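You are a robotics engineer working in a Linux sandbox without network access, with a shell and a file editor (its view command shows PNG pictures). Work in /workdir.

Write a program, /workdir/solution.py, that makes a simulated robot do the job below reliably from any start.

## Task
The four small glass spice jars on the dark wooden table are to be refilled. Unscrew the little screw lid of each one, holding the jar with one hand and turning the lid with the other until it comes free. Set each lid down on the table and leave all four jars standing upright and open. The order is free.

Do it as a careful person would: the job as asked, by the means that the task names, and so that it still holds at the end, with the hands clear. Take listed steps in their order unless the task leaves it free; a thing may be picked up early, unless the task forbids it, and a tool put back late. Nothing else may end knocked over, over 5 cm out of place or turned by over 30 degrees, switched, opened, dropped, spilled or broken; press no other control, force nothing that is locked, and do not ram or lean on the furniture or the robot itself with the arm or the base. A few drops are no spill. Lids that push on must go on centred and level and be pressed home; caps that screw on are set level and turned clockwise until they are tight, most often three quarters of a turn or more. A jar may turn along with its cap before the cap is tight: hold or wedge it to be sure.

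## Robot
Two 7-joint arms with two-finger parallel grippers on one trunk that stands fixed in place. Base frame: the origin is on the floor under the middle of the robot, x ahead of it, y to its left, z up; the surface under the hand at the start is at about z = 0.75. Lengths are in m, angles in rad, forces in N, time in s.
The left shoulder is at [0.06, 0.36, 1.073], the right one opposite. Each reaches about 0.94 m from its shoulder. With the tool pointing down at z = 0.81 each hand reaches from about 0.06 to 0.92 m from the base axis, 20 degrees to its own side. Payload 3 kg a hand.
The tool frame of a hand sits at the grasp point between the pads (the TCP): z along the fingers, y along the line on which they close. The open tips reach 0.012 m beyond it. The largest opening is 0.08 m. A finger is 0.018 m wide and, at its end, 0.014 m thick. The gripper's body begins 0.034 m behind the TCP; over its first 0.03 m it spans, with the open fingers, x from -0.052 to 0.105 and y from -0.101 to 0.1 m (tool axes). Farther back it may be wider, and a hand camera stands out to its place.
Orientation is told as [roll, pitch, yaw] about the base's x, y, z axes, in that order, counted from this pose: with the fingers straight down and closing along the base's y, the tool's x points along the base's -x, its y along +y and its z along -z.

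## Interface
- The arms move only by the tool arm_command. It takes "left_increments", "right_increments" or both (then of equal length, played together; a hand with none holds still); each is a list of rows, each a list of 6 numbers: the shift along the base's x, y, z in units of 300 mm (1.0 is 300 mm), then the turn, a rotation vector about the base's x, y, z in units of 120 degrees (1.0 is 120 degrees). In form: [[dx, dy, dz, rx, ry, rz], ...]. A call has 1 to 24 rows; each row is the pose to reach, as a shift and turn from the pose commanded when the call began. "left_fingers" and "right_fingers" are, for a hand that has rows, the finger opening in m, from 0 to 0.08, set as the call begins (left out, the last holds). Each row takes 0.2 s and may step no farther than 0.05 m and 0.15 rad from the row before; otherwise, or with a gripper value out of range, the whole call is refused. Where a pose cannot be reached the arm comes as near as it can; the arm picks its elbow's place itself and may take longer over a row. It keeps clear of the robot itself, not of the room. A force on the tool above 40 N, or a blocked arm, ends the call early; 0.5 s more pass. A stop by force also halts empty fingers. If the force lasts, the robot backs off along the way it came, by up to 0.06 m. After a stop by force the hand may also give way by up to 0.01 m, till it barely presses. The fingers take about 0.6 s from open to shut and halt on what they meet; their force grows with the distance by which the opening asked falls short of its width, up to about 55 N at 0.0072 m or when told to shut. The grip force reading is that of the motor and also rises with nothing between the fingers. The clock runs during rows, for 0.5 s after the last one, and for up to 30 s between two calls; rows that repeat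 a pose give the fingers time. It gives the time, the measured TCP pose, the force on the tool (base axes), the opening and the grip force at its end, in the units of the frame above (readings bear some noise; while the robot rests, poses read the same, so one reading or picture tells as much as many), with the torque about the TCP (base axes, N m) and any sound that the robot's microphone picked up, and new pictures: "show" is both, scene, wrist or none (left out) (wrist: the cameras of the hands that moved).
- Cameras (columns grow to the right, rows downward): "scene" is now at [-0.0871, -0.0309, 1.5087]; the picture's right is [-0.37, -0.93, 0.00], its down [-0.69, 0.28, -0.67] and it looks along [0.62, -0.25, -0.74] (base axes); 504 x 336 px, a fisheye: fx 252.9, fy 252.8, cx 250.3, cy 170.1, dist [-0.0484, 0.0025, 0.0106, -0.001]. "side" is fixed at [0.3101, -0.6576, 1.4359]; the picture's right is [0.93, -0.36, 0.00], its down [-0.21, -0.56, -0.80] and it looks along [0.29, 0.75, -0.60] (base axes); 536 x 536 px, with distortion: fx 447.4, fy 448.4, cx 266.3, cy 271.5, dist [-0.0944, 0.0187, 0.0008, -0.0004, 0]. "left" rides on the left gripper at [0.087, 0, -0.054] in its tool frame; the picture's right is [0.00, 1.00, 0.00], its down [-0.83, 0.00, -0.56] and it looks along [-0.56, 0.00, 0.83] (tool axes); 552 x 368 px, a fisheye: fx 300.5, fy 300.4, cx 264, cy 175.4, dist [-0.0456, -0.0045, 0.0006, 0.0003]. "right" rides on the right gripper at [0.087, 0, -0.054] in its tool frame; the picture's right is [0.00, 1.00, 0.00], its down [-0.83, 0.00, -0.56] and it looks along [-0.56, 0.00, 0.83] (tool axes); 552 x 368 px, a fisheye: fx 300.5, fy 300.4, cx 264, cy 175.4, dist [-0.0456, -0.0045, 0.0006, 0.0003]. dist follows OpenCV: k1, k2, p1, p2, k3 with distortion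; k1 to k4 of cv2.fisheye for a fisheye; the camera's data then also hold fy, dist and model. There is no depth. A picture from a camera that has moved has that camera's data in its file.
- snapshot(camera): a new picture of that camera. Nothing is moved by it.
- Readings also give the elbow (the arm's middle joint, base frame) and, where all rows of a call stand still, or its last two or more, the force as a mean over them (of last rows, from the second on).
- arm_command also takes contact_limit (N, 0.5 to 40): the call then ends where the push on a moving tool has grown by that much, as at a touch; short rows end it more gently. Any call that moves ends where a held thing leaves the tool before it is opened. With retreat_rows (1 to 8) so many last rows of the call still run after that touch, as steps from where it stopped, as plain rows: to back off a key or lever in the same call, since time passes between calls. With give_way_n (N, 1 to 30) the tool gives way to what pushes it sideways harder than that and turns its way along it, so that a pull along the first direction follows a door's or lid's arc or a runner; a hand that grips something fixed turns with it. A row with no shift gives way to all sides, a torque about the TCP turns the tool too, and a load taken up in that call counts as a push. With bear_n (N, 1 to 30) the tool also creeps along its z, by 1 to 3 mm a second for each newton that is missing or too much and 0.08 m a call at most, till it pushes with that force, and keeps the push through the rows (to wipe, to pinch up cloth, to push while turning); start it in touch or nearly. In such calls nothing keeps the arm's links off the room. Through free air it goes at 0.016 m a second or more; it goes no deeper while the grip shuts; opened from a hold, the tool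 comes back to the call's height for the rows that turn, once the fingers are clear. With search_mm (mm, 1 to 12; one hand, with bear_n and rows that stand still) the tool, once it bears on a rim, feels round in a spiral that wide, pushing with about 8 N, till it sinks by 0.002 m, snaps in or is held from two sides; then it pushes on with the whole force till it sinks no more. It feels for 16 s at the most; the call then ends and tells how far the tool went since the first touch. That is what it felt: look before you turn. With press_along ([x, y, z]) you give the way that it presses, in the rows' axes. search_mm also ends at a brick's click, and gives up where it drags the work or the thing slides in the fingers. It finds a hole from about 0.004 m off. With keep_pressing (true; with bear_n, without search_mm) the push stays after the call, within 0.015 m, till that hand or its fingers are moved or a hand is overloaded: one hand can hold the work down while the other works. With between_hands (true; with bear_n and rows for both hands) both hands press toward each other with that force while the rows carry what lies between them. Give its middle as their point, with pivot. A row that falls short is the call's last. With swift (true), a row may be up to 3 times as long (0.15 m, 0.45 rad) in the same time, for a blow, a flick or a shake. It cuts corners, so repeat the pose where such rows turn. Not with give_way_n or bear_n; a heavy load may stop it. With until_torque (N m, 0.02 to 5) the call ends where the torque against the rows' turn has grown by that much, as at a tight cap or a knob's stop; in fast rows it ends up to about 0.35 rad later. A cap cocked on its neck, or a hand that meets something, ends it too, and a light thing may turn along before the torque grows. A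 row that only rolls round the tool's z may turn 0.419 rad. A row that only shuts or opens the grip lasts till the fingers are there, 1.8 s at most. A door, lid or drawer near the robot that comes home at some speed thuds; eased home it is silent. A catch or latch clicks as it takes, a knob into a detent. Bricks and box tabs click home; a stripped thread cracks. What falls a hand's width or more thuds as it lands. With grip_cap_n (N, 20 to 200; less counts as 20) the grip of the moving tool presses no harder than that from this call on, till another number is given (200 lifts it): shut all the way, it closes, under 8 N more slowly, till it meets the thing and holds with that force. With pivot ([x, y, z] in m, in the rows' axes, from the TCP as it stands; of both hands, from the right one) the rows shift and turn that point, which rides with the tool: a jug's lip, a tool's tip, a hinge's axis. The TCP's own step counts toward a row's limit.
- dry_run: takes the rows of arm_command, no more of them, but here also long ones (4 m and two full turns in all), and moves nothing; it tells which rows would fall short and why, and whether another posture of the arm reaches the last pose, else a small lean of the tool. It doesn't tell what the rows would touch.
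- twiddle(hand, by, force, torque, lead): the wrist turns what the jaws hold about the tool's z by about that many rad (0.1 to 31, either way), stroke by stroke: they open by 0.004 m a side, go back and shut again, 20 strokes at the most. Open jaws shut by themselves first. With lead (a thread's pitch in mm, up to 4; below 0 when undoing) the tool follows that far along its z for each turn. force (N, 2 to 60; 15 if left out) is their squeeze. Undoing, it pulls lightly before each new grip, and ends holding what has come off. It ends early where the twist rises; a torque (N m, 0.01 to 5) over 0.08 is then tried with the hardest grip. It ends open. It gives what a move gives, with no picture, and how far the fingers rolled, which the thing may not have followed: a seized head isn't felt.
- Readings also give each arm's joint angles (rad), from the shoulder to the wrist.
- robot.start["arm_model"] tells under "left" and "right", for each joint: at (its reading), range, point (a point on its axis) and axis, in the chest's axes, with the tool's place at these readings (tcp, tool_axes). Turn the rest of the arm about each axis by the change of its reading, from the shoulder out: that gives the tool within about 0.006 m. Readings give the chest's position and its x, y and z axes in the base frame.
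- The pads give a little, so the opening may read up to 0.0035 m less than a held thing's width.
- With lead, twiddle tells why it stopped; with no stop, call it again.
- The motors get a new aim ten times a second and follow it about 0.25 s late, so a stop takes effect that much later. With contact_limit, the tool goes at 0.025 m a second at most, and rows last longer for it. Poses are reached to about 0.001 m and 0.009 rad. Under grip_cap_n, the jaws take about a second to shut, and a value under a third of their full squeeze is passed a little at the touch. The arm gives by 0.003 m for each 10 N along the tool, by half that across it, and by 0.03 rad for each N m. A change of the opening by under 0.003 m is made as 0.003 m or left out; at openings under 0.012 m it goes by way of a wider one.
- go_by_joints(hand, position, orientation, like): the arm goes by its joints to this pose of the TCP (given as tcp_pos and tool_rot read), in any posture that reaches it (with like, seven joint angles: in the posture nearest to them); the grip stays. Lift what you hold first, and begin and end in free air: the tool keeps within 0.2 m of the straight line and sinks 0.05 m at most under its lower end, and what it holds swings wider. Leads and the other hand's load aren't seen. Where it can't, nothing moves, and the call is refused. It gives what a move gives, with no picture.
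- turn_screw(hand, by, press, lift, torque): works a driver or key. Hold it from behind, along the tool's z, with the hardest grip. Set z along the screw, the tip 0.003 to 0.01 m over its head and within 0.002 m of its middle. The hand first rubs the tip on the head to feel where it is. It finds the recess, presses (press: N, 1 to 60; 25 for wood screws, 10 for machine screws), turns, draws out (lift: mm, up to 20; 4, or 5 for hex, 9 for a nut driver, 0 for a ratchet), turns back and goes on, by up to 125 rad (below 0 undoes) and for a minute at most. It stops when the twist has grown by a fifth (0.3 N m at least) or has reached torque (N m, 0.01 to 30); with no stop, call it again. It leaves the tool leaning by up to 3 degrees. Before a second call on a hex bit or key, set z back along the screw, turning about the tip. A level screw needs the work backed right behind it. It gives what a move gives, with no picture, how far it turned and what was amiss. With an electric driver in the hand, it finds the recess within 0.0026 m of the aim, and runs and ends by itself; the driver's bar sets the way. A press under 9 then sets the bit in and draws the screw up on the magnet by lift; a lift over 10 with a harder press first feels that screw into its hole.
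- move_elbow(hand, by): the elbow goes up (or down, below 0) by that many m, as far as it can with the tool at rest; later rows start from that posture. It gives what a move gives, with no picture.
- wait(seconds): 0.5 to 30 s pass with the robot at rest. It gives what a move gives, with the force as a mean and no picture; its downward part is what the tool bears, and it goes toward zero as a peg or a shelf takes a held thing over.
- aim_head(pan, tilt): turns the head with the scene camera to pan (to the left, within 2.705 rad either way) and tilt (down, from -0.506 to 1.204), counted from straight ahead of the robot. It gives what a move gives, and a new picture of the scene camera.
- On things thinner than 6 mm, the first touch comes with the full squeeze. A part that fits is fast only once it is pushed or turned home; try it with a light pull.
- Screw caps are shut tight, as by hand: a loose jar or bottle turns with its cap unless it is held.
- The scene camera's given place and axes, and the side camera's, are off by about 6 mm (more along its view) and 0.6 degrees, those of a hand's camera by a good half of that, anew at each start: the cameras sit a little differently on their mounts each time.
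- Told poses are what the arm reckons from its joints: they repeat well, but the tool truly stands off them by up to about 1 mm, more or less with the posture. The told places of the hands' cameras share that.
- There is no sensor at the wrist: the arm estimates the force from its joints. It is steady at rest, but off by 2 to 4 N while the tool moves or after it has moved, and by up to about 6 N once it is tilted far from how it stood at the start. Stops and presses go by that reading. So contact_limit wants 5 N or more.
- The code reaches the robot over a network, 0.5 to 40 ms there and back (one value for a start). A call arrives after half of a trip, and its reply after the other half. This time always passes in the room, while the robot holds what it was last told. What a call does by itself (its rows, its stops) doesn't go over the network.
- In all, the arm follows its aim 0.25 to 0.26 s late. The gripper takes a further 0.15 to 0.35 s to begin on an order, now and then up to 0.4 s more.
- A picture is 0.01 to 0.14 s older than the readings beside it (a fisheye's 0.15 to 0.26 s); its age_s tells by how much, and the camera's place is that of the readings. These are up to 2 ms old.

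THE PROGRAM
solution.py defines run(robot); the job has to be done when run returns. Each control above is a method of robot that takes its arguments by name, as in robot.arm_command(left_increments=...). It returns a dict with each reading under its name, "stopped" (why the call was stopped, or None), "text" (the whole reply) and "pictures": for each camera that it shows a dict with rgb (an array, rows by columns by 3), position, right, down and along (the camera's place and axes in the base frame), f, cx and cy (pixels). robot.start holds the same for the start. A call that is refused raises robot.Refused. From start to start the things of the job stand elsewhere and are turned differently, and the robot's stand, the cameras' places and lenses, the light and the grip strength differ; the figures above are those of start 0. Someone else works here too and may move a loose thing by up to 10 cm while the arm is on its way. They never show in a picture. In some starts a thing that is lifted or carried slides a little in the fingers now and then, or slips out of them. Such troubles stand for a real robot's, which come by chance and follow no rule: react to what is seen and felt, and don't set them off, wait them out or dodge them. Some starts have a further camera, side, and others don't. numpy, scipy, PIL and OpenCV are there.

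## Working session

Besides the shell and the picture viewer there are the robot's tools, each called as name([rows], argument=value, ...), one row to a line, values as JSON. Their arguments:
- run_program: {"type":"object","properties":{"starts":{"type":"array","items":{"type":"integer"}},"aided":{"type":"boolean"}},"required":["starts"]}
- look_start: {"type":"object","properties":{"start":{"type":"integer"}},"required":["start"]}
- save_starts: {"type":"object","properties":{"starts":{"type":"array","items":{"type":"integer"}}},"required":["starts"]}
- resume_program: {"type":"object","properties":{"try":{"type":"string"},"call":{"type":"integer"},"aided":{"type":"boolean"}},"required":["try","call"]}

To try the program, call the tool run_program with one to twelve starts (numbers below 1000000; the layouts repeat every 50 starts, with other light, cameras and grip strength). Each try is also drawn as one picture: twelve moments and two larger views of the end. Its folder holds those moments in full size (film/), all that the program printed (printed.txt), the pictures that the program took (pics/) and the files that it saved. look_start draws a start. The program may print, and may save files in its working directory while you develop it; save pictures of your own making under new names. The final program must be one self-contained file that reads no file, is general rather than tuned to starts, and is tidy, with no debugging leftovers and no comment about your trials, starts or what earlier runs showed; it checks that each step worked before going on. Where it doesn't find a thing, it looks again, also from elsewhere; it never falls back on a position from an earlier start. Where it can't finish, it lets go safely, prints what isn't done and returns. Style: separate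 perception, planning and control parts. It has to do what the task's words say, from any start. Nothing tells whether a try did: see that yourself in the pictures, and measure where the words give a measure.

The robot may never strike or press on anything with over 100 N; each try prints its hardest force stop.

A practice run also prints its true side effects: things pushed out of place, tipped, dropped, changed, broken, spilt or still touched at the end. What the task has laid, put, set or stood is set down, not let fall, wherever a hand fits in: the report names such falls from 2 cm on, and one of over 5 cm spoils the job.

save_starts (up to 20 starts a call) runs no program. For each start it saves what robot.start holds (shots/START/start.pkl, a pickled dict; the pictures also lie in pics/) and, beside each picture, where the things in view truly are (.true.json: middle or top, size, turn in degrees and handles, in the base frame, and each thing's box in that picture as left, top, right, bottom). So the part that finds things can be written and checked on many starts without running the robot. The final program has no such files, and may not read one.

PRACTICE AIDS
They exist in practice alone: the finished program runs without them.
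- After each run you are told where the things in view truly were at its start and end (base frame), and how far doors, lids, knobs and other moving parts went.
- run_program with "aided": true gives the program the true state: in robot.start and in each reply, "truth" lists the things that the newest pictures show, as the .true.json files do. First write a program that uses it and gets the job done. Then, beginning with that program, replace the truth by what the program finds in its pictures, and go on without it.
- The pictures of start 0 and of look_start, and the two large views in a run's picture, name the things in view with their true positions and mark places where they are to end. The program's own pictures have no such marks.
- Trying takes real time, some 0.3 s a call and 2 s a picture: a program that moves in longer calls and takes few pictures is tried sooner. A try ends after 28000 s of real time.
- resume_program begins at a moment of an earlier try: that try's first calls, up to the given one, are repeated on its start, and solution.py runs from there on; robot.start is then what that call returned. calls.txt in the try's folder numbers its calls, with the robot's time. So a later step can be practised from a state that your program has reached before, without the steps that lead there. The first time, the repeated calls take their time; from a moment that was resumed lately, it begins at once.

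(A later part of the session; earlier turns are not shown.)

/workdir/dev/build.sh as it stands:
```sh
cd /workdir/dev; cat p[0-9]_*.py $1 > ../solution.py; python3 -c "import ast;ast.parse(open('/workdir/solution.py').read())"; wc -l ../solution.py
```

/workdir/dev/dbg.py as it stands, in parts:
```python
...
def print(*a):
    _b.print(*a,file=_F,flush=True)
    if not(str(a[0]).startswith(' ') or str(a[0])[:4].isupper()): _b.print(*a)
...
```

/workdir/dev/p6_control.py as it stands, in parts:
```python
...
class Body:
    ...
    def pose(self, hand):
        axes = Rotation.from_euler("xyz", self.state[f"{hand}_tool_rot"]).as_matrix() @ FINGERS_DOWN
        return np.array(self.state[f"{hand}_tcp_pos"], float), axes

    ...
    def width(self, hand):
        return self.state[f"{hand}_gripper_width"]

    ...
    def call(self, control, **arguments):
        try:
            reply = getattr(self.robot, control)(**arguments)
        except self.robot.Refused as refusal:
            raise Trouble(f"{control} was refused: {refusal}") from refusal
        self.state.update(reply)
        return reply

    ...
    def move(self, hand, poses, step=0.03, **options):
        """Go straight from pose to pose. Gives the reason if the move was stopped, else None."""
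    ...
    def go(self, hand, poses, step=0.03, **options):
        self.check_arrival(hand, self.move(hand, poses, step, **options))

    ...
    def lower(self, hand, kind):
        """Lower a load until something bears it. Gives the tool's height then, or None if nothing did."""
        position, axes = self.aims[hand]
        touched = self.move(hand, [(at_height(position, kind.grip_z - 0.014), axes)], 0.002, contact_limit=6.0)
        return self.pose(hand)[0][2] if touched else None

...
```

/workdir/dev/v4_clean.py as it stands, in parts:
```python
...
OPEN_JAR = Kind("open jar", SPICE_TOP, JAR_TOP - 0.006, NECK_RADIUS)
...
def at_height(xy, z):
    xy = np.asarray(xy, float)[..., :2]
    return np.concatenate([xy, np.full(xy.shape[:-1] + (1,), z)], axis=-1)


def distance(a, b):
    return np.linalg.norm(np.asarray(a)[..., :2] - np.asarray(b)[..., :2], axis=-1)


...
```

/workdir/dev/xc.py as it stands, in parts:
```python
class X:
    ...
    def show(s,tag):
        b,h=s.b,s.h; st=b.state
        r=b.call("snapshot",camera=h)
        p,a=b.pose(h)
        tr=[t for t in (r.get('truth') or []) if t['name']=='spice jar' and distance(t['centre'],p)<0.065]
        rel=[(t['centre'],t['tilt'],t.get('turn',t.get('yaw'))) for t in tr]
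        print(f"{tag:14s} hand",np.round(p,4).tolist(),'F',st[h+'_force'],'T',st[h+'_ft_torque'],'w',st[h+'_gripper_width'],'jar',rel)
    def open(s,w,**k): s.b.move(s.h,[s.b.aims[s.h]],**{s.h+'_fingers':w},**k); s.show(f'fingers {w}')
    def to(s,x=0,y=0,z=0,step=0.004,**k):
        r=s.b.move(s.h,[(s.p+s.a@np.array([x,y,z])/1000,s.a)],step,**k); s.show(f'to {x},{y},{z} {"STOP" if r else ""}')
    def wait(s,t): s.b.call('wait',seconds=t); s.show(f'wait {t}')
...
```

```bash
cd /workdir && for d in runs/02[7-9]_* runs/03[0-9]_* runs/04[1-9]_* runs/050_* runs/052_*; do echo "== $d"; cut -c1-150 $d/printed.txt | sed 's/  */ /g; s/\.0,/,/g; s/\.0\]/]/g' | head -24; done | cut -c1-125 | head -230
```

```text
== runs/027_start520
start t 220.4 p [0.4009, 0.1807, 0.8131] [0.035, 1.536, -3.108] F [-2.6, 1.3, 1.5] w 0.0416 {(0.353, 0.041, 0.8): 0, (0.401, 
open1 t 221.9 p [0.4009, 0.1808, 0.8131] [0.037, 1.536, -3.107] F [-2.6, 1.8, 0.5] w 0.0475 {(0.353, 0.041, 0.8): 0, (0.399, 
open2 t 223.1 p [0.4009, 0.1807, 0.813] [0.038, 1.538, -3.103] F [-2.2, 1.7, 0.2] w 0.0557 {(0.353, 0.041, 0.8): 0, (0.398, 0
lifted t 225.6 p [0.4009, 0.1807, 0.9999] [0.051, 1.536, -3.091] F [-1.5, 0.9, 0.9] w 0.0557 {(0.353, 0.041, 0.8): 0, (0.318,
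== runs/028_start520
start hand [0, 0, 0] F [-2.6, 1.3, 1.5] w 0.0416 jar [([0, -0, 0], 2, -46.0)]
{'name': 'spice jar', 'centre': [0.353, 0.041, 0.8], 'size': [0.043, 0.043, 0.1], 'yaw': 38, 'tilt': 0, 'foot_top_z': [0.75, 
fingers 0.048 hand [0, -0.1, -0] F [-2.6, 1.8, 0.5] w 0.0475 jar [([-0, -2, -2], 2, -49.0)]
wait 5 hand [0, -0.1, -0] F [-2.6, 1.7, 0.3] w 0.0475 jar [([-0, -2, -2], 2, -49.0)]
fingers 0.052 hand [-0.1, -0, 0] F [-2.5, 1.4, 0.4] w 0.0517 jar [([-0, -4, -2], 2, -51.0)]
fingers 0 hand [0, -0.2, -0] F [-2.7, 1.9, 0.6] w 0.0425 jar [([1, -0, -4], 3, -50.0)]
fingers 0.048 hand [0, -0.3, -0] F [-2.3, 1.9, 0.4] w 0.0475 jar [([-0, -3, -4], 0, -50.0)]
fingers 0.052 hand [-0, -0.3, -0.1] F [-2.2, 1.7, 0.4] w 0.0515 jar [([-0, -3, -4], 0, -50.0)]
to -3,0,0 hand [-3.1, -0.3, 0.1] F [-2.3, 0.8, 0.3] w 0.0515 jar [([-0, -3, -4], 0, -50.0)]
to -8,0,0 hand [-7.8, -0.3, 0.7] F [-2.8, 0.4, 0.9] w 0.0515 jar [([-0, -3, -4], 0, -50.0)]
fingers 0.056 hand [-7.8, -0.3, 0.7] F [-2.7, 0.4, 0.9] w 0.0554 jar [([-0, -3, -4], 0, -50.0)]
to -20,0,0 hand [-13.7, -0.5, 0.5] F [-3.2, -4.4, 19.3] w 0.0554 jar [([-0, -3, -4], 0, -50.0)]
fingers 0.06 hand [-13.9, -0.5, 0.6] F [-1.6, 0.3, 1.3] w 0.0594 jar [([-0, -3, -4], 0, -50.0)]
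to -20,0,-4 hand [-13.2, -0.5, 0.1] F [2.7, -4, 17.8] w 0.0594 jar [([-0, -3, -4], 0, -50.0)]
to -20,0,4 hand [-14.1, -1, 1.4] F [-8.9, -4.7, 20.2] w 0.0594 jar [([-0, -3, -4], 0, -50.0)]
to -17,0,4 hand [-13.8, -1.1, 1.6] F [-8.3, -2.2, 12.9] w 0.0594 jar [([-0, -3, -4], 0, -50.0)]
to -12,0,4 hand [-12.6, 0.1, 3.5] F [-2.5, 0.3, 1.9] w 0.0594 jar [([-0, -3, -4], 0, -50.0)]
to -20,0,4 hand [-13.5, -0, 4.5] F [-4.1, -5.1, 19] w 0.0594 jar [([-0, -3, -4], 0, -50.0)]
== runs/029_start520
start hand [0, 0, 0] F [-2.6, 1.3, 1.5] w 0.0416 jar [([0, -0, 0], 2, -46.0)]
fingers 0.048 hand [0, -0.1, -0] F [-2.5, 1.8, 0.3] w 0.0475 jar [([-0, -2, -2], 2, -49.0)]
to -1.5,0,0 hand [-0.1, -0.2, 0.1] F [-3, 1.3, 3.2] w 0.0475 jar [([-0, -2, -2], 2, -50.0)]
to -3,0,0 hand [-0.3, -1.1, 0.7] F [-1.6, 2, 7.2] w 0.0475 jar [([-0, -3, -2], 2, -52.0)]
fingers 0.052 hand [-0.4, -1, 0.7] F [-2.2, 1.4, 0.4] w 0.0517 jar [([-0, -5, -3], 2, -54.0)]
to -6,0,0 hand [-0.5, -1.5, 0.6] F [-2.4, 0.7, 13.6] w 0.0515 jar [([-0, -5, -3], 1, -56.0)]
fingers 0.056 hand [-0.6, -1.3, 0.5] F [-1.9, 1.4, 0.6] w 0.0554 jar [([-0, -7, -4], 1, -57.0)]
fingers 0.06 hand [-0.6, -1.3, 0.5] F [-1.8, 1.5, 0.8] w 0.0594 jar [([-0, -9, -5], 0, -59.0)]
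== runs/030_start307
start hand [0, 0, 0] F [0.5, 0, -1.2] w 0.0423 jar [([0, -0, 1], 1, -22.0)]
fingers 0.048 hand [0.2, 0.1, -0.1] F [0.3, -0.7, -1.4] w 0.0484 jar [([0, 3, 0], 2, -21.0)]
to -1.5,0,0 hand [-2.1, 0.2, -0.2] F [1.3, -1.1, -1.8] w 0.0484 jar [([-0, 2, -2], 0, -21.0)]
to -3,0,0 hand [-3, 0, 0.2] F [1.1, -1.3, -2.1] w 0.0484 jar [([-0, 2, -2], 0, -21.0)]
fingers 0.052 hand [-3, 0, 0.2] F [1.1, -1.3, -2.1] w 0.0523 jar [([-0, 2, -2], 0, -21.0)]
to -6,0,0 hand [-6.1, 0.2, 0.1] F [1.1, -0.8, -0.9] w 0.0523 jar [([-0, 2, -2], 0, -21.0)]
fingers 0.056 hand [-6.1, 0.2, 0.1] F [1, -0.7, -0.9] w 0.0563 jar [([-0, 2, -2], 0, -21.0)]
fingers 0.06 hand [-6.1, 0.2, -0] F [1.1, -0.7, -0.9] w 0.0603 jar [([-0, 2, -2], 0, -21.0)]
== runs/031_start520
start hand [0, 0, 0] F [-2.6, 1.3, 1.5] w 0.0416 jar [([0, -0, 0], 2, -46.0)]
fingers 0 hand [0, -0.1, -0] F [-2.3, 1.6, 1.1] w 0.0416 jar [([0, -0, 0], 2, -46.0)]
wait 1 hand [0, -0.1, -0] F [-2.2, 1.6, 1] w 0.0416 jar [([0, -0, 0], 2, -46.0)]
fingers 0.048 hand [0, 0, 0] F [-2.3, 1.6, 1] w 0.0475 jar [([-0, -2, -2], 2, -49.0)]
fingers 0.054 hand [-0.1, -0, 0] F [-2.4, 1.5, 1.1] w 0.0537 jar [([-0, -5, -2], 2, -51.0)]
fingers 0 hand [-0, -0.1, -0.1] F [-2.3, 1.7, 0.8] w 0.042 jar [([-0, -0, -3], 1, -48.0)]
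fingers 0.048 hand [-0, -0.1, -0.1] F [-2.5, 1.5, 0.9] w 0.0482 jar [([-0, -1, -3], 0, -48.0)]
fingers 0.054 hand [-0, -0.1, -0.1] F [-2.4, 1.5, 0.9] w 0.0541 jar [([-0, -1, -3], 0, -48.0)]
fingers 0 hand [0.2, -0.3, -0.1] F [-2.7, 1.6, 1.1] w 0.0418 jar [([-0, -0, -3], 0, -47.0)]
fingers 0.048 hand [0.1, -0.3, -0.1] F [-2.4, 1.6, 0.9] w 0.0477 jar [([-0, -0, -3], 0, -47.0)]
fingers 0.054 hand [0.1, -0.3, -0.1] F [-2.5, 1.6, 0.9] w 0.0539 jar [([-0, -0, -3], 0, -47.0)]
fingers 0 hand [0.2, -0.3, -0.1] F [-2.6, 1.1, 1.8] w 0.0418 jar [([-0, -0, -3], 0, -47.0)]
fingers 0.048 hand [0.2, -0.3, -0.1] F [-2.5, 1.2, 1.6] w 0.0477 jar [([-0, -0, -3], 0, -47.0)]
fingers 0.054 hand [0.2, -0.3, -0.1] F [-2.8, 1.1, 1.6] w 0.0539 jar [([-0, -0, -3], 0, -47.0)]
== runs/032_start307
start hand [0, 0, 0] F [0.5, 0, -1.2] w 0.0423 jar [([0, -0, 1], 1, -22.0)]
fingers 0 hand [0, 0, 0] F [0.9, -0.8, -2.6] w 0.0425 jar [([0, -0, 1], 1, -22.0)]
wait 1 hand [0, 0, 0] F [0.9, -0.8, -2.7] w 0.0425 jar [([0, -0, 1], 1, -22.0)]
fingers 0.048 hand [0.2, 0.1, -0.1] F [0.8, -0.6, -1.4] w 0.0475 jar [([0, 2, 0], 2, -22.0)]
fingers 0.054 hand [0.2, 0.1, -0.1] F [1.1, -0.9, -2.4] w 0.0536 jar [([-0, 6, -1], 0, -20.0)]
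fingers 0 hand [0.3, 0.3, -0.1] F [0.9, -0.5, -2.2] w 0.0429 jar [([-0, 0, -1], 1, -20.0)]
fingers 0.048 hand [0.3, 0.3, -0.1] F [0.8, -0.7, -2.2] w 0.0478 jar [([-0, 1, -1], 0, -20.0)]
fingers 0.054 hand [0.3, 0.3, -0.1] F [0.7, -0.6, -2.2] w 0.054 jar [([-0, 1, -1], 0, -20.0)]
fingers 0 hand [0.4, -0.3, 0.1] F [0.3, -0.3, -2.3] w 0.0428 jar [([-0, -1, -1], 1, -20.0)]
fingers 0.048 hand [0.4, -0.3, 0.1] F [0.9, -0.3, -2.3] w 0.0478 jar [([-0, 0, -1], 0, -20.0)]
fingers 0.054 hand [0.4, -0.3, 0.1] F [0.7, -0.4, -2.3] w 0.0538 jar [([-0, 0, -1], 0, -20.0)]
fingers 0 hand [0.4, -0.1, 0.2] F [0.5, 0.2, 1.2] w 0.0426 jar [([-0, -1, -1], 0, -20.0)]
fingers 0.048 hand [0.4, -0.1, 0.2] F [0.8, -0.4, -2.3] w 0.0477 jar [([-0, 0, -1], 0, -20.0)]
fingers 0.054 hand [0.4, -0.1, 0.2] F [0.8, -0.4, -2.4] w 0.0537 jar [([-0, 0, -1], 0, -20.0)]
== runs/033_start520
[(1, ([-6, -2], -52, 2)), (0, ([-2, -3], -48, 0))]
11 0.8 -0.2 [(1, ([-5, -3], -56, 2)), (1, ([-5, -4], -58, 2)), (1, ([-5, -4], -57, 2)), (1, ([-5, -4], -58, 2)), (1, ([-6, -
19 1.1 0.6 [(1, ([-6, -2], -53, 2)), (0, ([-2, -4], -49, 0))]
clings 2
== runs/034_start520
start hand [0, 0, 0] F [-0.8, 1.3, 1] w 0.0416 jar [([1, 1, -1], 2, -47.0)]
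fingers 0.048 hand [-0.1, -0.2, -1.1] F [-2.1, 2.8, 0.5] w 0.0475 jar [([1, -2, -5], 2, -52.0)]
fingers 0.055 hand [-0.2, -0.1, 0] F [-2.1, 2.1, -0.5] w 0.0546 jar [([1, -5, -5], 2, -56.0)]
to 0,0,-4 hand [-0.4, 0.1, -4.6] F [-1.4, 0.5, 0.4] w 0.0546 jar [([1, -5, -7], 2, -51.0)]
to 0,0,-8 hand [-0.5, 0, -8.7] F [-0.9, 0.7, 0.6] w 0.0546 jar [([1, -6, -10], 2, -46.0)]
to 0,0,-12 hand [-0.3, -0.2, -12.1] F [-1, 0.2, 0.3] w 0.0546 jar [([1, -6, -13], 2, -46.0)]
to 0,0,-4 hand [-0.4, -0.7, -4.9] F [-2.3, 0.2, -1] w 0.0546 jar [([1, -6, -9], 2, -55.0)]
to 0,0,4 hand [-0.3, -0.2, 3.5] F [-2.8, 1, 4] w 0.0548 jar [([1, -5, -5], 2, -67.0)]
to 0,0,0 hand [-0.3, -0.6, -0.4] F [-1.3, -0.4, 0.8] w 0.0546 jar [([1, -5, -7], 2, -61.0)]
fingers 0 hand [-0.3, -1, -0.7] F [-2.1, -0.7, 3.7] w 0.0427 jar [([-0, -0, -4], 2, -56.0)]
fingers 0.048 hand [-0.4, -0.4, -0.6] F [-1.5, 1.6, 3.4] w 0.0475 jar [([-0, -2, -6], 2, -59.0)]
fingers 0.055 hand [-0.5, -0.4, -0.5] F [-1.8, 0.6, 3.4] w 0.0546 jar [([-0, -5, -8], 1, -64.0)]
fingers 0 hand [-1, -0, -0.7] F [-1.9, 0.5, 0] w 0.0407 jar [([-0, 1, -10], 1, -61.0)]
fingers 0.048 hand [-1, -0, -0.6] F [-2, 0.3, 0] w 0.0477 jar [([-0, 1, -10], 0, -61.0)]
fingers 0.055 hand [-1, -0, -0.7] F [-2, 0.4, 0.3] w 0.0548 jar [([-0, 1, -10], 0, -61.0)]
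== runs/035_start520
start hand [0, 0, 0] F [-0.8, 1.3, 1] w 0.0416 jar [([1, 1, -1], 2, -47.0)]
fingers 0.048 hand [-0.1, -0.2, -1.1] F [-2.1, 2.8, 0.5] w 0.0475 jar [([1, -2, -5], 2, -52.0)]
fingers 0.055 hand [-0.2, -0.1, 0] F [-2.1, 2.1, -0.5] w 0.0546 jar [([1, -5, -5], 2, -56.0)]
r3 p0 y0 x0 hand [-0.3, -0, 0] F [-2.3, 0.6, 1.5] w 0.0546 jar [([1, -6, -5], 3, -55.0)]
r6 p0 y0 x0 hand [-0.2, 0.2, 0] F [-1.9, 0.6, 1.9] w 0.0546 jar [([1, -6, -5], 5, -56.0)]
r6 p0 y0 x-2 hand [-0.2, -0, 0.2] F [-1.6, -0.2, 5.9] w 0.0546 jar [([1, -6, -5], 5, -57.0)]
r9 p0 y0 x-2 hand [-0.1, 0.4, -0.2] F [-2.5, -1.4, 6.3] w 0.0543 jar [([2, -7, -5], 8, -57.0)]
r0 p0 y0 x0 hand [-0.3, -0.2, 0] F [-1.1, 1.6, 1.4] w 0.0546 jar [([1, -6, -4], 2, -53.0)]
fingers 0.061 hand [-0.3, -0.2, 0] F [-1.2, 1.9, 0.3] w 0.0605 jar [([1, -8, -4], 2, -54.0)]
== runs/036_start520
start hand [0, 0, 0] F [-2.6, 1.3, 1.5] w 0.0416 jar [([0, -0, 0], 2, -46.0)]
fingers 0.048 hand [0, -0.1, -0] F [-2.4, 1.8, 0.4] w 0.0475 jar [([-0, -2, -2], 2, -49.0)]
fingers 0.055 hand [-0.1, -0, 0] F [-2.5, 1.7, 0.6] w 0.0546 jar [([-0, -6, -3], 2, -52.0)]
r3 p0 y0 x0 hand [-0.1, 0.1, 0.1] F [-0.8, 2, 0.7] w 0.0546 jar [([1, -6, -3], 3, -54.0)]
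r6 p0 y0 x0 hand [0, 0.3, 0.1] F [-1.4, 0.3, 1.7] w 0.0546 jar [([1, -6, -4], 6, -55.0)]
r6 p0 y0 x-2 hand [-2.2, 0.2, -0.1] F [-1.3, 1.2, 1.1] w 0.0546 jar [([1, -6, -5], 5, -55.0)]
r9 p0 y0 x-2 hand [-2, -0, -0] F [-1.3, 0.9, 1.5] w 0.0546 jar [([1, -6, -5], 5, -55.0)]
r0 p0 y0 x0 hand [0.1, 0, -0] F [-1.2, 1.2, 0.3] w 0.0546 jar [([1, -6, -5], 5, -55.0)]
fingers 0.061 hand [0.1, -0.1, -0.1] F [-1.3, 1.2, 0.3] w 0.0605 jar [([-0, -9, -5], 1, -54.0)]
== runs/037_start520
first (1, [-3, -3])
12 200 0.8 0.3 t 301.6 (4, [-2, -4])
200 [1.66666667e-02 4.15566667e-02 4.60016667e+01]
30 [ 0. 0.04164 27.50833333]
20 [ 0. 0.04169667 18.45833333]
== runs/038_start520
first (1, [-3, -3])
18 200 w 0.0414 dz -1.5 t 346.5 -50.0 0 [4. 3.] (1, [2, 4])
42 200 w 0.0414 dz 0.5 t 504.5 -42.0 0 [ 4. -2.] (1, [1, -2])
49 25 w 0.0418 dz -0.4 t 552.5 -46.0 0 [ 4. -4.] (1, [2, -4])
62 200 w 0.0414 dz -1.2 t 639.1 -46.0 0 [ 4. -0.] (1, [-0, -0])
200 [2.50000000e-02 4.16733333e-02 4.59716667e+01]
25 [8.33333333e-03 4.18858333e-02 2.28966667e+01]
== runs/039_start307
first (1, [0, -2])
18 200 w 0.0413 dz -1.5 t 247.8 -5.0 0 [7. 2.] (1, [1, 1])
56 200 w 0.0416 dz -0.3 t 489.5 -20.0 2 [-6. -5.] ('wiggle', 10)
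172 200 w 0.0423 dz -0.8 t 1319.0 -51.0 0 [-7. -2.] (2, [-2, -2])
200 [2.50000000e-02 4.17050000e-02 4.39908333e+01]
25 [ 0. 0.04191667 22.15333333]
== runs/041_start307
start hand [0, 0, 0] F [1.1, -0.6, 3.6] w 0.0416 jar [([-0, -0, -2], 2, -10.0)]
fingers 0.048 hand [-0.1, 0, 0] F [0.4, -0.1, -0.8] w 0.0477 jar [([-0, -2, -5], 2, -19.0)]
fingers 0.055 hand [-0.1, 0, 0] F [0.5, 0, -0.5] w 0.0547 jar [([-0, -6, -6], 2, -20.0)]
fingers 0 hand [-0.1, -0, -0.1] F [0.5, 0.4, 0] w 0.0426 jar [([-0, -0, -6], 2, -19.0)]
Traceback (most recent call last):
 File "solution.py", line 1638, in run
 b.swing(o,r.poses[0],r.postures[0]); b.go(o,[poses[1]],0.02); b.feel_way(o,[(poses[2][0]-0.003*UP,poses[2][1])])
 ^^^^^^^
AttributeError: 'NoneType' object has no attribute 'poses'
== runs/042_start520
start hand [0, 0, 0] F [-0.8, 1.3, 1] w 0.0416 jar [([1, 1, -1], 2, -47.0)]
fingers 0.048 hand [-0.1, -0.2, -1.1] F [-2.1, 2.8, 0.5] w 0.0475 jar [([1, -2, -5], 2, -52.0)]
fingers 0.055 hand [-0.2, -0.1, 0] F [-2.1, 2.1, -0.5] w 0.0546 jar [([1, -5, -5], 2, -56.0)]
fingers 0 hand [-0.2, -0, -0.1] F [-2.1, 1.5, 0.2] w 0.0425 jar [([1, 1, -3], 2, -52.0)]
Traceback (most recent call last):
 File "solution.py", line 1638, in run
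 b.swing(o,r.poses[0],r.postures[0]); b.go(o,[poses[1]],0.02); b.feel_way(o,[(poses[2][0]-0.003*UP,poses[2][1])])
 ^^^^^^^
AttributeError: 'NoneType' object has no attribute 'poses'
== runs/043_start307
start hand [0, 0, 0] F [1.1, -0.6, 3.6] w 0.0416 jar [([-0, -0, -2], 2, -10.0)]
fingers 0.048 hand [-0.1, 0, 0] F [0.5, -0.1, -0.8] w 0.0477 jar [([-0, -2, -5], 2, -19.0)]
fingers 0.055 hand [-0.1, 0, 0] F [0.5, 0.2, -0.6] w 0.0547 jar [([-0, -6, -6], 2, -20.0)]
fingers 0 hand [-0.1, -0, -0.1] F [0.2, 0, -0.3] w 0.0426 jar [([-0, -0, -6], 2, -19.0)]
0.0326
held hand [-0.1, -0.4, 0.3] F [2, -1.6, -0.9] w 0.0426 jar [([-0, -0, -5], 2, -19.0)]
fingers 0.046 hand [-0.2, 0.8, 0.3] F [1.3, -1, -2] w 0.0458 jar [([-0, -1, -4], 2, -18.0)]
 [-1.6 -0.7 5.3] 0.0325
fingers 0.05 hand [-0.3, 1.8, 0.6] F [-1.7, 0, -1.5] w 0.0495 jar [([-0, -2, -4], 2, -18.0)]
 [ 2.7 -0.3 2.9] 0.0324
fingers 0.054 hand [-0.1, 2.8, 0.4] F [-6, -0.1, -1] w 0.0538 jar [([-0, -3, -4], 2, -18.0)]
 [ 5.3 -0.2 2.1] 0.0324
fingers 0.058 hand [0, 5.2, 0] F [-3.1, 0.4, -0.5] w 0.0578 jar [([-0, -3, -4], 2, -18.0)]
 [ 4.4 -0.4 1.4] 0.0324
fingers 0.064 hand [-0.1, 6.3, 0.5] F [-7.3, -0.7, 0.3] w 0.0631 jar [([1, -4, -4], 2, -18.0)]
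 [7.9 0.8 1.3] 0.0324
o1 hand [-0.1, 2.9, 0.5] F [-1.6, -0.9, -1.3] w 0.064 jar [([-0, -8, -5], 2, -19.0)]
o2 hand [-0.1, 3.2, 0.5] F [-1.7, -0.8, -1.3] w 0.064 jar [([-0, -8, -4], 2, -19.0)]
== runs/044_start307
start hand [0, 0, 0] F [1.1, -0.6, 3.6] w 0.0416 jar [([-0, -0, -2], 2, -10.0)]
fingers 0.048 hand [-0.1, 0, 0] F [0.5, 0, -0.8] w 0.0477 jar [([-0, -2, -5], 2, -19.0)]
fingers 0.055 hand [-0.1, 0, 0] F [0.5, 0, -0.5] w 0.0547 jar [([-0, -6, -6], 2, -20.0)]
to 0,0,8 hand [0.1, 0.8, 7.8] F [-0.8, 0.9, 2.6] w 0.0547 jar [([0, -5, 1], 2, -22.0)]
fingers 0 hand [0.1, 0.7, 8] F [-0.1, 0.9, 2] w 0.0424 jar [([0, 0, 3], 2, -17.0)]
to 0,0,0 hand [-0.3, 1.6, 0.8] F [1.6, -2.5, 0.8] w 0.0424 jar [([-0, 1, -4], 2, -17.0)]
fingers 0.048 hand [-0.3, 1.9, 0.3] F [1.4, -1.7, 0.9] w 0.0484 jar [([-0, -1, -5], 2, -20.0)]
fingers 0.055 hand [-0.2, 1.6, -0.4] F [1, -1.7, 2] w 0.0553 jar [([-0, -4, -7], 2, -22.0)]
to 0,0,-8 hand [-0.3, 1.4, -7.2] F [0, -2.9, 1.7] w 0.0553 jar [([-0, -5, -11], 2, -14.0)]
fingers 0 hand [-0.2, 0.5, -7.9] F [0.8, -0.8, 2.5] w 0.0417 jar [([-0, 1, -9], 2, -8.0)]
to 0,0,0 hand [-0, 1, -1] F [2.8, 0.7, 3.4] w 0.0417 jar [([1, 1, -2], 2, -8.0)]
fingers 0.048 hand [-0.1, 1, -1] F [2.7, -1.6, -2.1] w 0.0477 jar [([1, -1, -6], 2, -19.0)]
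fingers 0.055 hand [-0.2, 1, -1] F [2.9, -1.5, -1.6] w 0.0547 jar [([-0, -4, -7], 2, -20.0)]
to 0,0,8 hand [-0.2, 0.8, 7.4] F [0.5, -0.1, 1.8] w 0.0549 jar [([-0, -6, -4], 2, -34.0)]
fingers 0 hand [-0.1, 0.6, 7.8] F [0.7, -0.8, 0.8] w 0.0419 jar [([-0, 1, -2], 2, -29.0)]
to 0,0,0 hand [-0.2, 1.2, 0.7] F [-0.5, -3.6, 2.4] w 0.0419 jar [([-0, 1, -8], 2, -29.0)]
fingers 0.048 hand [-0.2, 1.5, 0.1] F [-1.3, -2.6, 2.9] w 0.0477 jar [([1, -1, -10], 2, -30.0)]
fingers 0.055 hand [-0.3, 1.5, 0] F [-2.2, -1.5, 3.6] w 0.0546 jar [([-0, -5, -11], 2, -33.0)]
== runs/045_start307
start hand [0, 0, 0] F [1.1, -0.6, 3.6] w 0.0416 jar [([-0, -0, -2], 2, -10.0)]
fingers 0.048 hand [-0.1, 0, 0] F [0.5, 0, -0.8] w 0.0477 jar [([-0, -2, -5], 2, -19.0)]
fingers 0.055 hand [-0.1, 0, 0] F [0.5, 0, -0.5] w 0.0547 jar [([-0, -6, -6], 2, -20.0)]
fingers 0 hand [-0.1, -0, -0.1] F [0.2, -0.1, -0.3] w 0.0426 jar [([-0, -0, -6], 2, -19.0)]
0.0326
held hand [-0.1, -0.4, 0.4] F [2.8, -1.6, -0.9] w 0.0426 jar [([-0, -0, -5], 2, -19.0)]
fingers 0.05 hand [-0.2, 1.6, 0.8] F [-2, -3.4, -1.1] w 0.0491 jar [([-0, -2, -4], 2, -19.0)]
fingers 0.064 hand [-0.1, 5.1, 0.7] F [-9.4, -3.2, -2.2] w 0.0631 jar [([1, -5, -5], 2, -19.0)]
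[11.5 -0.1 2.5]
wait 5 hand [0, 0.1, 0.2] F [-0.6, -0.9, -1] w 0.0642 jar [([-0, -2, -4], 2, -18.0)]
wait 10 hand [0, 0.1, 0.2] F [-0.8, -1, -1.2] w 0.0642 jar [([-0, -2, -4], 1, -18.0)]
[0.2 0.6 2.6]
twist 10 hand [0, 0.2, 0.2] F [-0.7, -1, -1.2] w 0.0642 jar [([-0, -1, -4], 1, -8.0)]
 None [-2. -0.1 5.1] 0.0325
twist 20 hand [0, 0.1, 0.2] F [-0.7, -1, -1.2] w 0.0642 jar [([-0, 0, -4], 0, 2.0)]
 None [ 0.2 -0.2 1.1] 0.0324
twist 30 hand [0, 0.1, 0.2] F [-0.8, -1, -1.2] w 0.0642 jar [([-0, 0, -4], 0, 12.0)]
 None [ 0.7 -0.7 1.5] 0.0324
twist 45 hand [0, 0.2, 0.2] F [-0.8, -1, -1.1] w 0.0642 jar [([-0, 0, -4], 0, 28.0)]
 None [ 0.8 -0.6 2.9] 0.0324
twist 60 hand [0, 0.2, 0.2] F [-0.7, -1, -1.1] w 0.0642 jar [([-0, 0, -4], 0, 42.0)]
 None [ 1.1 -0.9 0.5] 0.0324
o1 hand [0, 0.2, 0.2] F [-0.8, -1, -1.2] w 0.0642 jar [([-0, 1, -4], 0, 42.0)]
o2 hand [0, 0.2, 0.2] F [-0.8, -1, -1.2] w 0.0642 jar [([-0, 1, -4], 0, 42.0)]
== runs/046_start307
200 [0. 0.032817]
25 [0. 0.032986]
== runs/047_start307
start hand [0, 0, 0] F [1.1, -0.6, 3.6] w 0.0416 jar [([-0, -0, -2], 2, -10.0)]
```

```bash
cd /workdir && cat dev/xc.py > dev/e11.py; cat >> dev/e11.py <<'E'
def run(robot):
    x=X(robot)
    x.open(0.045); x.open(0.05)
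    for z in (1.5,3,4.5,6,8,10): x.to(z=z,step=0.002)
    x.wait(3)
    x.open(0.056); x.to(z=0); x.open(0.062)
E
sh dev/build.sh e11.py
```

```text
1661 ../solution.py
```

resume_program(try="054_start717", call=98, aided=true)

```text
start 717: the program ran to its end; ended at 157 s after 25 calls; force stops 0; side effects: spice jar was pushed out of place; spice jar was pushed out of place; spice jar was pushed out of place; picture: runs/058_start717/film.png
truly, at the start (base frame, m): spice jar middle [0.505, 0.385, 0.8], turned 86.0 degrees; spice jar middle [0.598, 0.035, 0.8], turned -2.0 degrees; spice jar middle [0.505, 0.18, 0.8], turned 137.0 degrees; spice jar middle [0.588, 0.238, 0.8], turned 166.0 degrees; lid middle [0.505, 0.385, 0.844], turned 86.0 degrees; lid middle [0.505, 0.18, 0.844], turned 137.0 degrees; lid middle [0.598, 0.035, 0.844], turned -2.0 degrees; pumpkin middle [0.421, 0.525, 0.837], turned -85.0 degrees; lid middle [0.588, 0.238, 0.844], turned 166.0 degrees; quince middle [0.775, 0.409, 0.797], turned -152.0 degrees
truly, at the end (base frame, m): spice jar middle [0.36, 0.201, 0.8], turned 87.0 degrees; spice jar middle [0.598, 0.035, 0.8], turned -2.0 degrees; spice jar middle [0.515, 0.092, 0.8], turned 135.0 degrees; spice jar middle [0.44, 0.041, 0.8], turned 166.0 degrees; lid middle [0.515, 0.092, 0.844], turned 135.0 degrees; lid middle [0.44, 0.041, 0.844], turned 166.0 degrees; lid middle [0.598, 0.035, 0.844], turned -2.0 degrees; lid middle [0.36, 0.201, 0.844], turned 87.0 degrees; walnut middle [0.811, 0.057, 0.772], turned -92.0 degrees; walnut middle [0.828, 0.1, 0.771], turned -73.0 degrees; walnut middle [0.817, -0.025, 0.771], turned -175.0 degrees; walnut middle [0.853, 0.058, 0.771], turned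 -166.0 degrees; walnut middle [0.851, 0.008, 0.771], turned 34.0 degrees; quince middle [0.785, 0.313, 0.795], turned -168.0 degrees; walnut middle [0.833, -0.071, 0.771], turned 34.0 degrees; walnut middle [0.868, 0.148, 0.772], turned 73.0 degrees
right axes [[-1.0, -0.0, 0.0], [-0.0, 1.0, -0.0], [-0.0, -0.0, -1.0]] stopped in row 3 (right hand): the force on the tool changed by as much as was asked; the commanded pose now lies on the row's line, as far along as the tool got
start          hand [0.5162, 0.0794, 0.8546] F [0.5, -1.5, -0.4] T [0.0, 0.15, 0.08] w 0.0389 jar [([0.516, 0.086, 0.801], 6, 136.0)]
fingers 0.045  hand [0.5152, 0.0797, 0.8548] F [0.6, -1.3, -0.4] T [0.25, 0.14, 0.01] w 0.045 jar [([0.515, 0.087, 0.801], 5, 136.0)]
fingers 0.05   hand [0.5152, 0.0798, 0.8549] F [0.6, -1.4, -0.3] T [0.27, 0.14, 0.0] w 0.0501 jar [([0.515, 0.088, 0.801], 3, 136.0)]
to 0,0,1.5     hand [0.5153, 0.0802, 0.8536] F [-0.1, -1.2, -0.7] T [0.12, -0.01, 0.06] w 0.0501 jar [([0.515, 0.088, 0.801], 3, 136.0)]
to 0,0,3       hand [0.5154, 0.0799, 0.8515] F [0.1, -0.6, -1.8] T [0.15, 0.14, 0.23] w 0.0501 jar [([0.515, 0.088, 0.801], 3, 136.0)]
to 0,0,4.5     hand [0.5154, 0.0802, 0.8507] F [0.4, -0.2, -2.9] T [0.06, 0.16, 0.23] w 0.0501 jar [([0.515, 0.088, 0.801], 3, 136.0)]
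to 0,0,6       hand [0.5153, 0.08, 0.8485] F [0.5, -1.0, -1.0] T [0.15, 0.0, 0.3] w 0.0501 jar [([0.515, 0.088, 0.801], 3, 136.0)]
to 0,0,8       hand [0.5154, 0.0801, 0.8465] F [1.0, -0.3, -0.7] T [0.12, 0.19, 0.35] w 0.0501 jar [([0.515, 0.088, 0.801], 3, 136.0)]
to 0,0,10      hand [0.5154, 0.08, 0.8442] F [1.0, -0.7, -0.1] T [0.17, 0.06, 0.31] w 0.0501 jar [([0.515, 0.088, 0.801], 3, 136.0)]
wait 3         hand [0.5154, 0.0801, 0.8443] F [0.9, -0.8, -0.4] T [0.17, 0.07, 0.29] w 0.0501 jar [([0.515, 0.088, 0.801], 3, 136.0)]
fingers 0.056  hand [0.5154, 0.0801, 0.8443] F [1.0, -0.7, -0.1] T [0.17, 0.07, 0.26] w 0.056 jar [([0.515, 0.09, 0.8], 1, 135.0)]
to 0,0,0       hand [0.5152, 0.0801, 0.8548] F [-1.1, 0.4, -0.5] T [-0.19, -0.12, 0.05] w 0.056 jar [([0.515, 0.09, 0.8], 1, 135.0)]
fingers 0.062  hand [0.5152, 0.0802, 0.8548] F [-1.2, 0.2, -0.7] T [-0.18, -0.12, 0.06] w 0.062 jar [([0.515, 0.092, 0.8], 0, 135.0)]
```

```bash
cd /workdir && cat dev/xc.py > dev/e11.py; cat >> dev/e11.py <<'E'
def foot(x):
    r=x.b.call("snapshot",camera=x.h); p,a=x.b.pose(x.h)
    t=[t for t in r['truth'] if t['name']=='spice jar' and distance(t['centre'],p)<0.05][0]
    c=np.array(t['centre']); return (p+(c-p)*(p[2]-0.75)/(p[2]-c[2]))[:2]
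def run(robot):
    x=X(robot); b=x.b; h=x.h
    for k in range(3):
        f=foot(x); p,a=b.aims[h]; print('foot offset',np.round(1000*(f-p[:2]),1))
        if distance(f,p)<0.004: break
        z=b.pose(h)[0][2]-0.002
        print(b.move(h,[(at_height(p,z),a),(at_height(f,z),a)],0.004)); x.show('over foot')
        b.go(h,[(at_height(f,z+0.006),a)],0.004); x.show('lifted')
        print(b.lower(h,OPEN_JAR)); x.show('lowered')
    w=b.width(h)
    for d in (0.006,0.012,0.018): x.open(w+d)
E
sh dev/build.sh e11.py
```

```text
1670 ../solution.py
```

resume_program(try="054_start745", call=352, aided=true)

```text
start 745: the program ran to its end; ended at 560 s after 28 calls; force stops 0; side effects: none; picture: runs/059_start745/film.png
truly, at the start (base frame, m): spice jar middle [0.41, 0.162, 0.8], turned -117.0 degrees; spice jar middle [0.672, -0.194, 0.8], turned 68.0 degrees; spice jar middle [0.691, -0.121, 0.8], turned 84.0 degrees; spice jar middle [0.8, 0.016, 0.8], turned -130.0 degrees; lid middle [0.672, -0.194, 0.844], turned 68.0 degrees; lid middle [0.691, -0.121, 0.844], turned 84.0 degrees; lid middle [0.41, 0.162, 0.844], turned -117.0 degrees; pumpkin middle [0.54, 0.445, 0.837], turned -89.0 degrees; lid middle [0.8, 0.016, 0.844], turned -130.0 degrees; walnut middle [0.896, -0.133, 0.771], turned -179.0 degrees; quince middle [0.888, 0.207, 0.795], turned -172.0 degrees; walnut middle [0.952, -0.148, 0.771], turned -170.0 degrees; walnut middle [0.932, -0.103, 0.771], turned 29.0 degrees; quince middle [0.885, 0.303, 0.797], turned -156.0 degrees
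truly, at the end (base frame, m): spice jar middle [0.408, 0.162, 0.8], turned -119.0 degrees; spice jar middle [0.671, -0.193, 0.8], turned 75.0 degrees; spice jar middle [0.691, -0.121, 0.8], turned 83.0 degrees; spice jar middle [0.648, 0.013, 0.8], turned -135.0 degrees; lid middle [0.638, 0.063, 0.759], turned 3.0 degrees; lid middle [0.622, 0.179, 0.759], turned -156.0 degrees; lid middle [0.543, -0.12, 0.759], turned 110.0 degrees; lid middle [0.56, -0.221, 0.759], turned 72.0 degrees; walnut middle [0.895, -0.05, 0.772], turned -97.0 degrees; walnut middle [0.915, -0.008, 0.771], turned -77.0 degrees; walnut middle [0.896, -0.133, 0.771], turned -179.0 degrees; walnut middle [0.937, -0.053, 0.771], turned -170.0 degrees; quince middle [0.888, 0.207, 0.795], turned -172.0 degrees; walnut middle [0.932, -0.103, 0.771], turned 29.0 degrees; walnut middle [0.959, 0.037, 0.772], turned 69.0 degrees; walnut crate middle [0.958, -0.069, 0.785], turned -89.0 degrees
right axes [[-0.94, -0.0, 0.34], [-0.0, 1.0, 0.0], [-0.34, 0.0, -0.94]] stopped in row 4 (right hand): the force on the tool changed by as much as was asked; the commanded pose now lies on the row's line, as far along as the tool got
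start          hand [0.6981, 0.0108, 0.8528] F [0.0, 1.6, -0.3] T [-0.13, 0.08, 0.09] w 0.0322 jar [([0.679, 0.012, 0.802], 20, -134.0)]
foot offset [-38.7   2.4]
None
over foot      hand [0.6597, 0.0121, 0.8535] F [4.8, 1.9, 2.2] T [-0.22, 0.08, 0.12] w 0.0322 jar [([0.657, 0.013, 0.8], 1, -135.0)]
lifted         hand [0.6595, 0.0127, 0.8571] F [1.8, 2.7, -2.0] T [-0.32, 0.31, 0.01] w 0.0322 jar [([0.657, 0.013, 0.804], 0, -135.0)]
0.8533
lowered        hand [0.66, 0.013, 0.8533] F [0.5, 2.9, -0.6] T [-0.4, 0.06, 0.03] w 0.0322 jar [([0.657, 0.013, 0.8], 0, -135.0)]
foot offset [-5.8  0. ]
None
over foot      hand [0.6546, 0.0131, 0.8536] F [3.9, 1.5, 2.5] T [-0.2, 0.07, 0.03] w 0.0322 jar [([0.653, 0.013, 0.8], 1, -135.0)]
lifted         hand [0.6535, 0.0124, 0.8569] F [1.6, 0.4, -1.3] T [-0.11, 0.33, 0.13] w 0.0322 jar [([0.651, 0.013, 0.804], 1, -135.0)]
0.8534
lowered        hand [0.6536, 0.0128, 0.8534] F [0.1, 1.3, -1.2] T [-0.19, 0.14, 0.14] w 0.0322 jar [([0.651, 0.013, 0.8], 1, -135.0)]
foot offset [-5.   0.4]
None
over foot      hand [0.6501, 0.0124, 0.8536] F [3.1, 2.1, 2.9] T [-0.28, 0.02, 0.1] w 0.0322 jar [([0.648, 0.013, 0.8], 2, -135.0)]
lifted         hand [0.6487, 0.0127, 0.8569] F [1.9, 0.4, -2.4] T [-0.04, 0.34, 0.19] w 0.0322 jar [([0.647, 0.013, 0.804], 2, -135.0)]
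0.8535
lowered        hand [0.6487, 0.0129, 0.8535] F [1.1, 2.5, -0.3] T [-0.28, 0.22, 0.17] w 0.0322 jar [([0.647, 0.013, 0.8], 2, -135.0)]
fingers 0.0382 hand [0.6487, 0.0129, 0.8535] F [1.0, 2.6, 0.0] T [-0.28, 0.23, 0.17] w 0.0381 jar [([0.648, 0.013, 0.8], 0, -135.0)]
fingers 0.0442 hand [0.6487, 0.0129, 0.8535] F [1.0, 2.8, 0.1] T [-0.29, 0.23, 0.16] w 0.0443 jar [([0.648, 0.013, 0.8], 0, -135.0)]
fingers 0.050199999999999995 hand [0.6487, 0.0129, 0.8535] F [1.0, 2.8, 0.1] T [-0.3, 0.22, 0.16] w 0.0502 jar [([0.648, 0.013, 0.8], 0, -135.0)]
```

resume_program(try="054_start717", call=98, aided=true)

```text
start 717: the program ran to its end; ended at 160 s after 28 calls; force stops 0; side effects: spice jar was pushed out of place; spice jar was pushed out of place; spice jar was pushed out of place; picture: runs/060_start717/film.png
truly, at the start (base frame, m): spice jar middle [0.505, 0.385, 0.8], turned 86.0 degrees; spice jar middle [0.598, 0.035, 0.8], turned -2.0 degrees; spice jar middle [0.505, 0.18, 0.8], turned 137.0 degrees; spice jar middle [0.588, 0.238, 0.8], turned 166.0 degrees; lid middle [0.505, 0.385, 0.844], turned 86.0 degrees; lid middle [0.505, 0.18, 0.844], turned 137.0 degrees; lid middle [0.598, 0.035, 0.844], turned -2.0 degrees; pumpkin middle [0.421, 0.525, 0.837], turned -85.0 degrees; lid middle [0.588, 0.238, 0.844], turned 166.0 degrees; quince middle [0.775, 0.409, 0.797], turned -152.0 degrees
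truly, at the end (base frame, m): spice jar middle [0.36, 0.201, 0.8], turned 87.0 degrees; spice jar middle [0.598, 0.035, 0.8], turned -2.0 degrees; spice jar middle [0.515, 0.115, 0.8], turned 135.0 degrees; spice jar middle [0.44, 0.041, 0.8], turned 166.0 degrees; lid middle [0.515, 0.115, 0.844], turned 135.0 degrees; lid middle [0.44, 0.041, 0.844], turned 166.0 degrees; lid middle [0.598, 0.035, 0.844], turned -2.0 degrees; lid middle [0.36, 0.201, 0.844], turned 87.0 degrees; walnut middle [0.811, 0.057, 0.772], turned -92.0 degrees; walnut middle [0.828, 0.1, 0.771], turned -73.0 degrees; walnut middle [0.817, -0.025, 0.771], turned -175.0 degrees; quince middle [0.785, 0.313, 0.795], turned -168.0 degrees; walnut middle [0.853, 0.058, 0.771], turned -166.0 degrees; walnut middle [0.851, 0.008, 0.771], turned 34.0 degrees; walnut middle [0.868, 0.148, 0.772], turned 73.0 degrees; walnut crate middle [0.874, 0.043, 0.785], turned -85.0 degrees
right axes [[-1.0, -0.0, 0.0], [-0.0, 1.0, -0.0], [-0.0, -0.0, -1.0]] stopped in row 3 (right hand): the force on the tool changed by as much as was asked; the commanded pose now lies on the row's line, as far along as the tool got
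start          hand [0.5162, 0.0794, 0.8546] F [0.5, -1.5, -0.4] T [0.0, 0.15, 0.08] w 0.0389 jar [([0.516, 0.086, 0.801], 6, 136.0)]
foot offset [-0.4 12.9]
None
over foot      hand [0.5148, 0.0919, 0.854] F [-0.2, -2.3, 1.5] T [-0.18, -0.12, 0.14] w 0.0387 jar [([0.515, 0.096, 0.801], 4, 136.0)]
lifted         hand [0.514, 0.0931, 0.8578] F [0.5, -0.7, -1.2] T [0.1, 0.01, 0.06] w 0.0387 jar [([0.514, 0.098, 0.805], 4, 136.0)]
0.854
lowered        hand [0.5154, 0.0934, 0.854] F [-0.2, -1.2, 0.3] T [0.07, -0.08, 0.15] w 0.0387 jar [([0.515, 0.098, 0.801], 5, 136.0)]
foot offset [-0.8  9. ]
None
over foot      hand [0.5147, 0.1008, 0.8535] F [-1.6, -3.9, 3.6] T [0.01, -0.21, 0.15] w 0.0386 jar [([0.515, 0.104, 0.801], 3, 135.0)]
lifted         hand [0.5138, 0.1018, 0.8582] F [0.0, -0.4, -2.4] T [0.04, -0.07, -0.01] w 0.0386 jar [([0.514, 0.105, 0.805], 3, 135.0)]
0.8532
lowered        hand [0.5146, 0.1024, 0.8532] F [0.8, -0.8, -0.7] T [0.12, 0.1, 0.2] w 0.0386 jar [([0.515, 0.106, 0.801], 3, 135.0)]
foot offset [0.8 7.1]
None
over foot      hand [0.5152, 0.1082, 0.8532] F [-0.7, -3.4, 4.5] T [-0.11, -0.17, 0.17] w 0.0385 jar [([0.515, 0.111, 0.801], 2, 135.0)]
lifted         hand [0.5149, 0.1092, 0.8564] F [-1.0, -0.2, -3.9] T [0.05, -0.04, -0.01] w 0.0385 jar [([0.515, 0.112, 0.804], 3, 135.0)]
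0.8532
lowered        hand [0.5151, 0.1095, 0.8532] F [-0.9, 0.2, -1.3] T [-0.03, -0.05, 0.25] w 0.0385 jar [([0.515, 0.113, 0.801], 3, 135.0)]
fingers 0.0445 hand [0.5151, 0.1097, 0.8523] F [-0.5, 0.8, -0.5] T [0.01, 0.01, 0.31] w 0.0445 jar [([0.515, 0.114, 0.8], 1, 135.0)]
fingers 0.0505 hand [0.5148, 0.1092, 0.8521] F [0.9, 0.4, -1.4] T [0.01, 0.09, 0.23] w 0.0504 jar [([0.515, 0.115, 0.8], 0, 135.0)]
fingers 0.056499999999999995 hand [0.5148, 0.1093, 0.8521] F [0.9, 0.2, -1.2] T [0.01, 0.08, 0.23] w 0.0566 jar [([0.515, 0.115, 0.8], 0, 135.0)]
```

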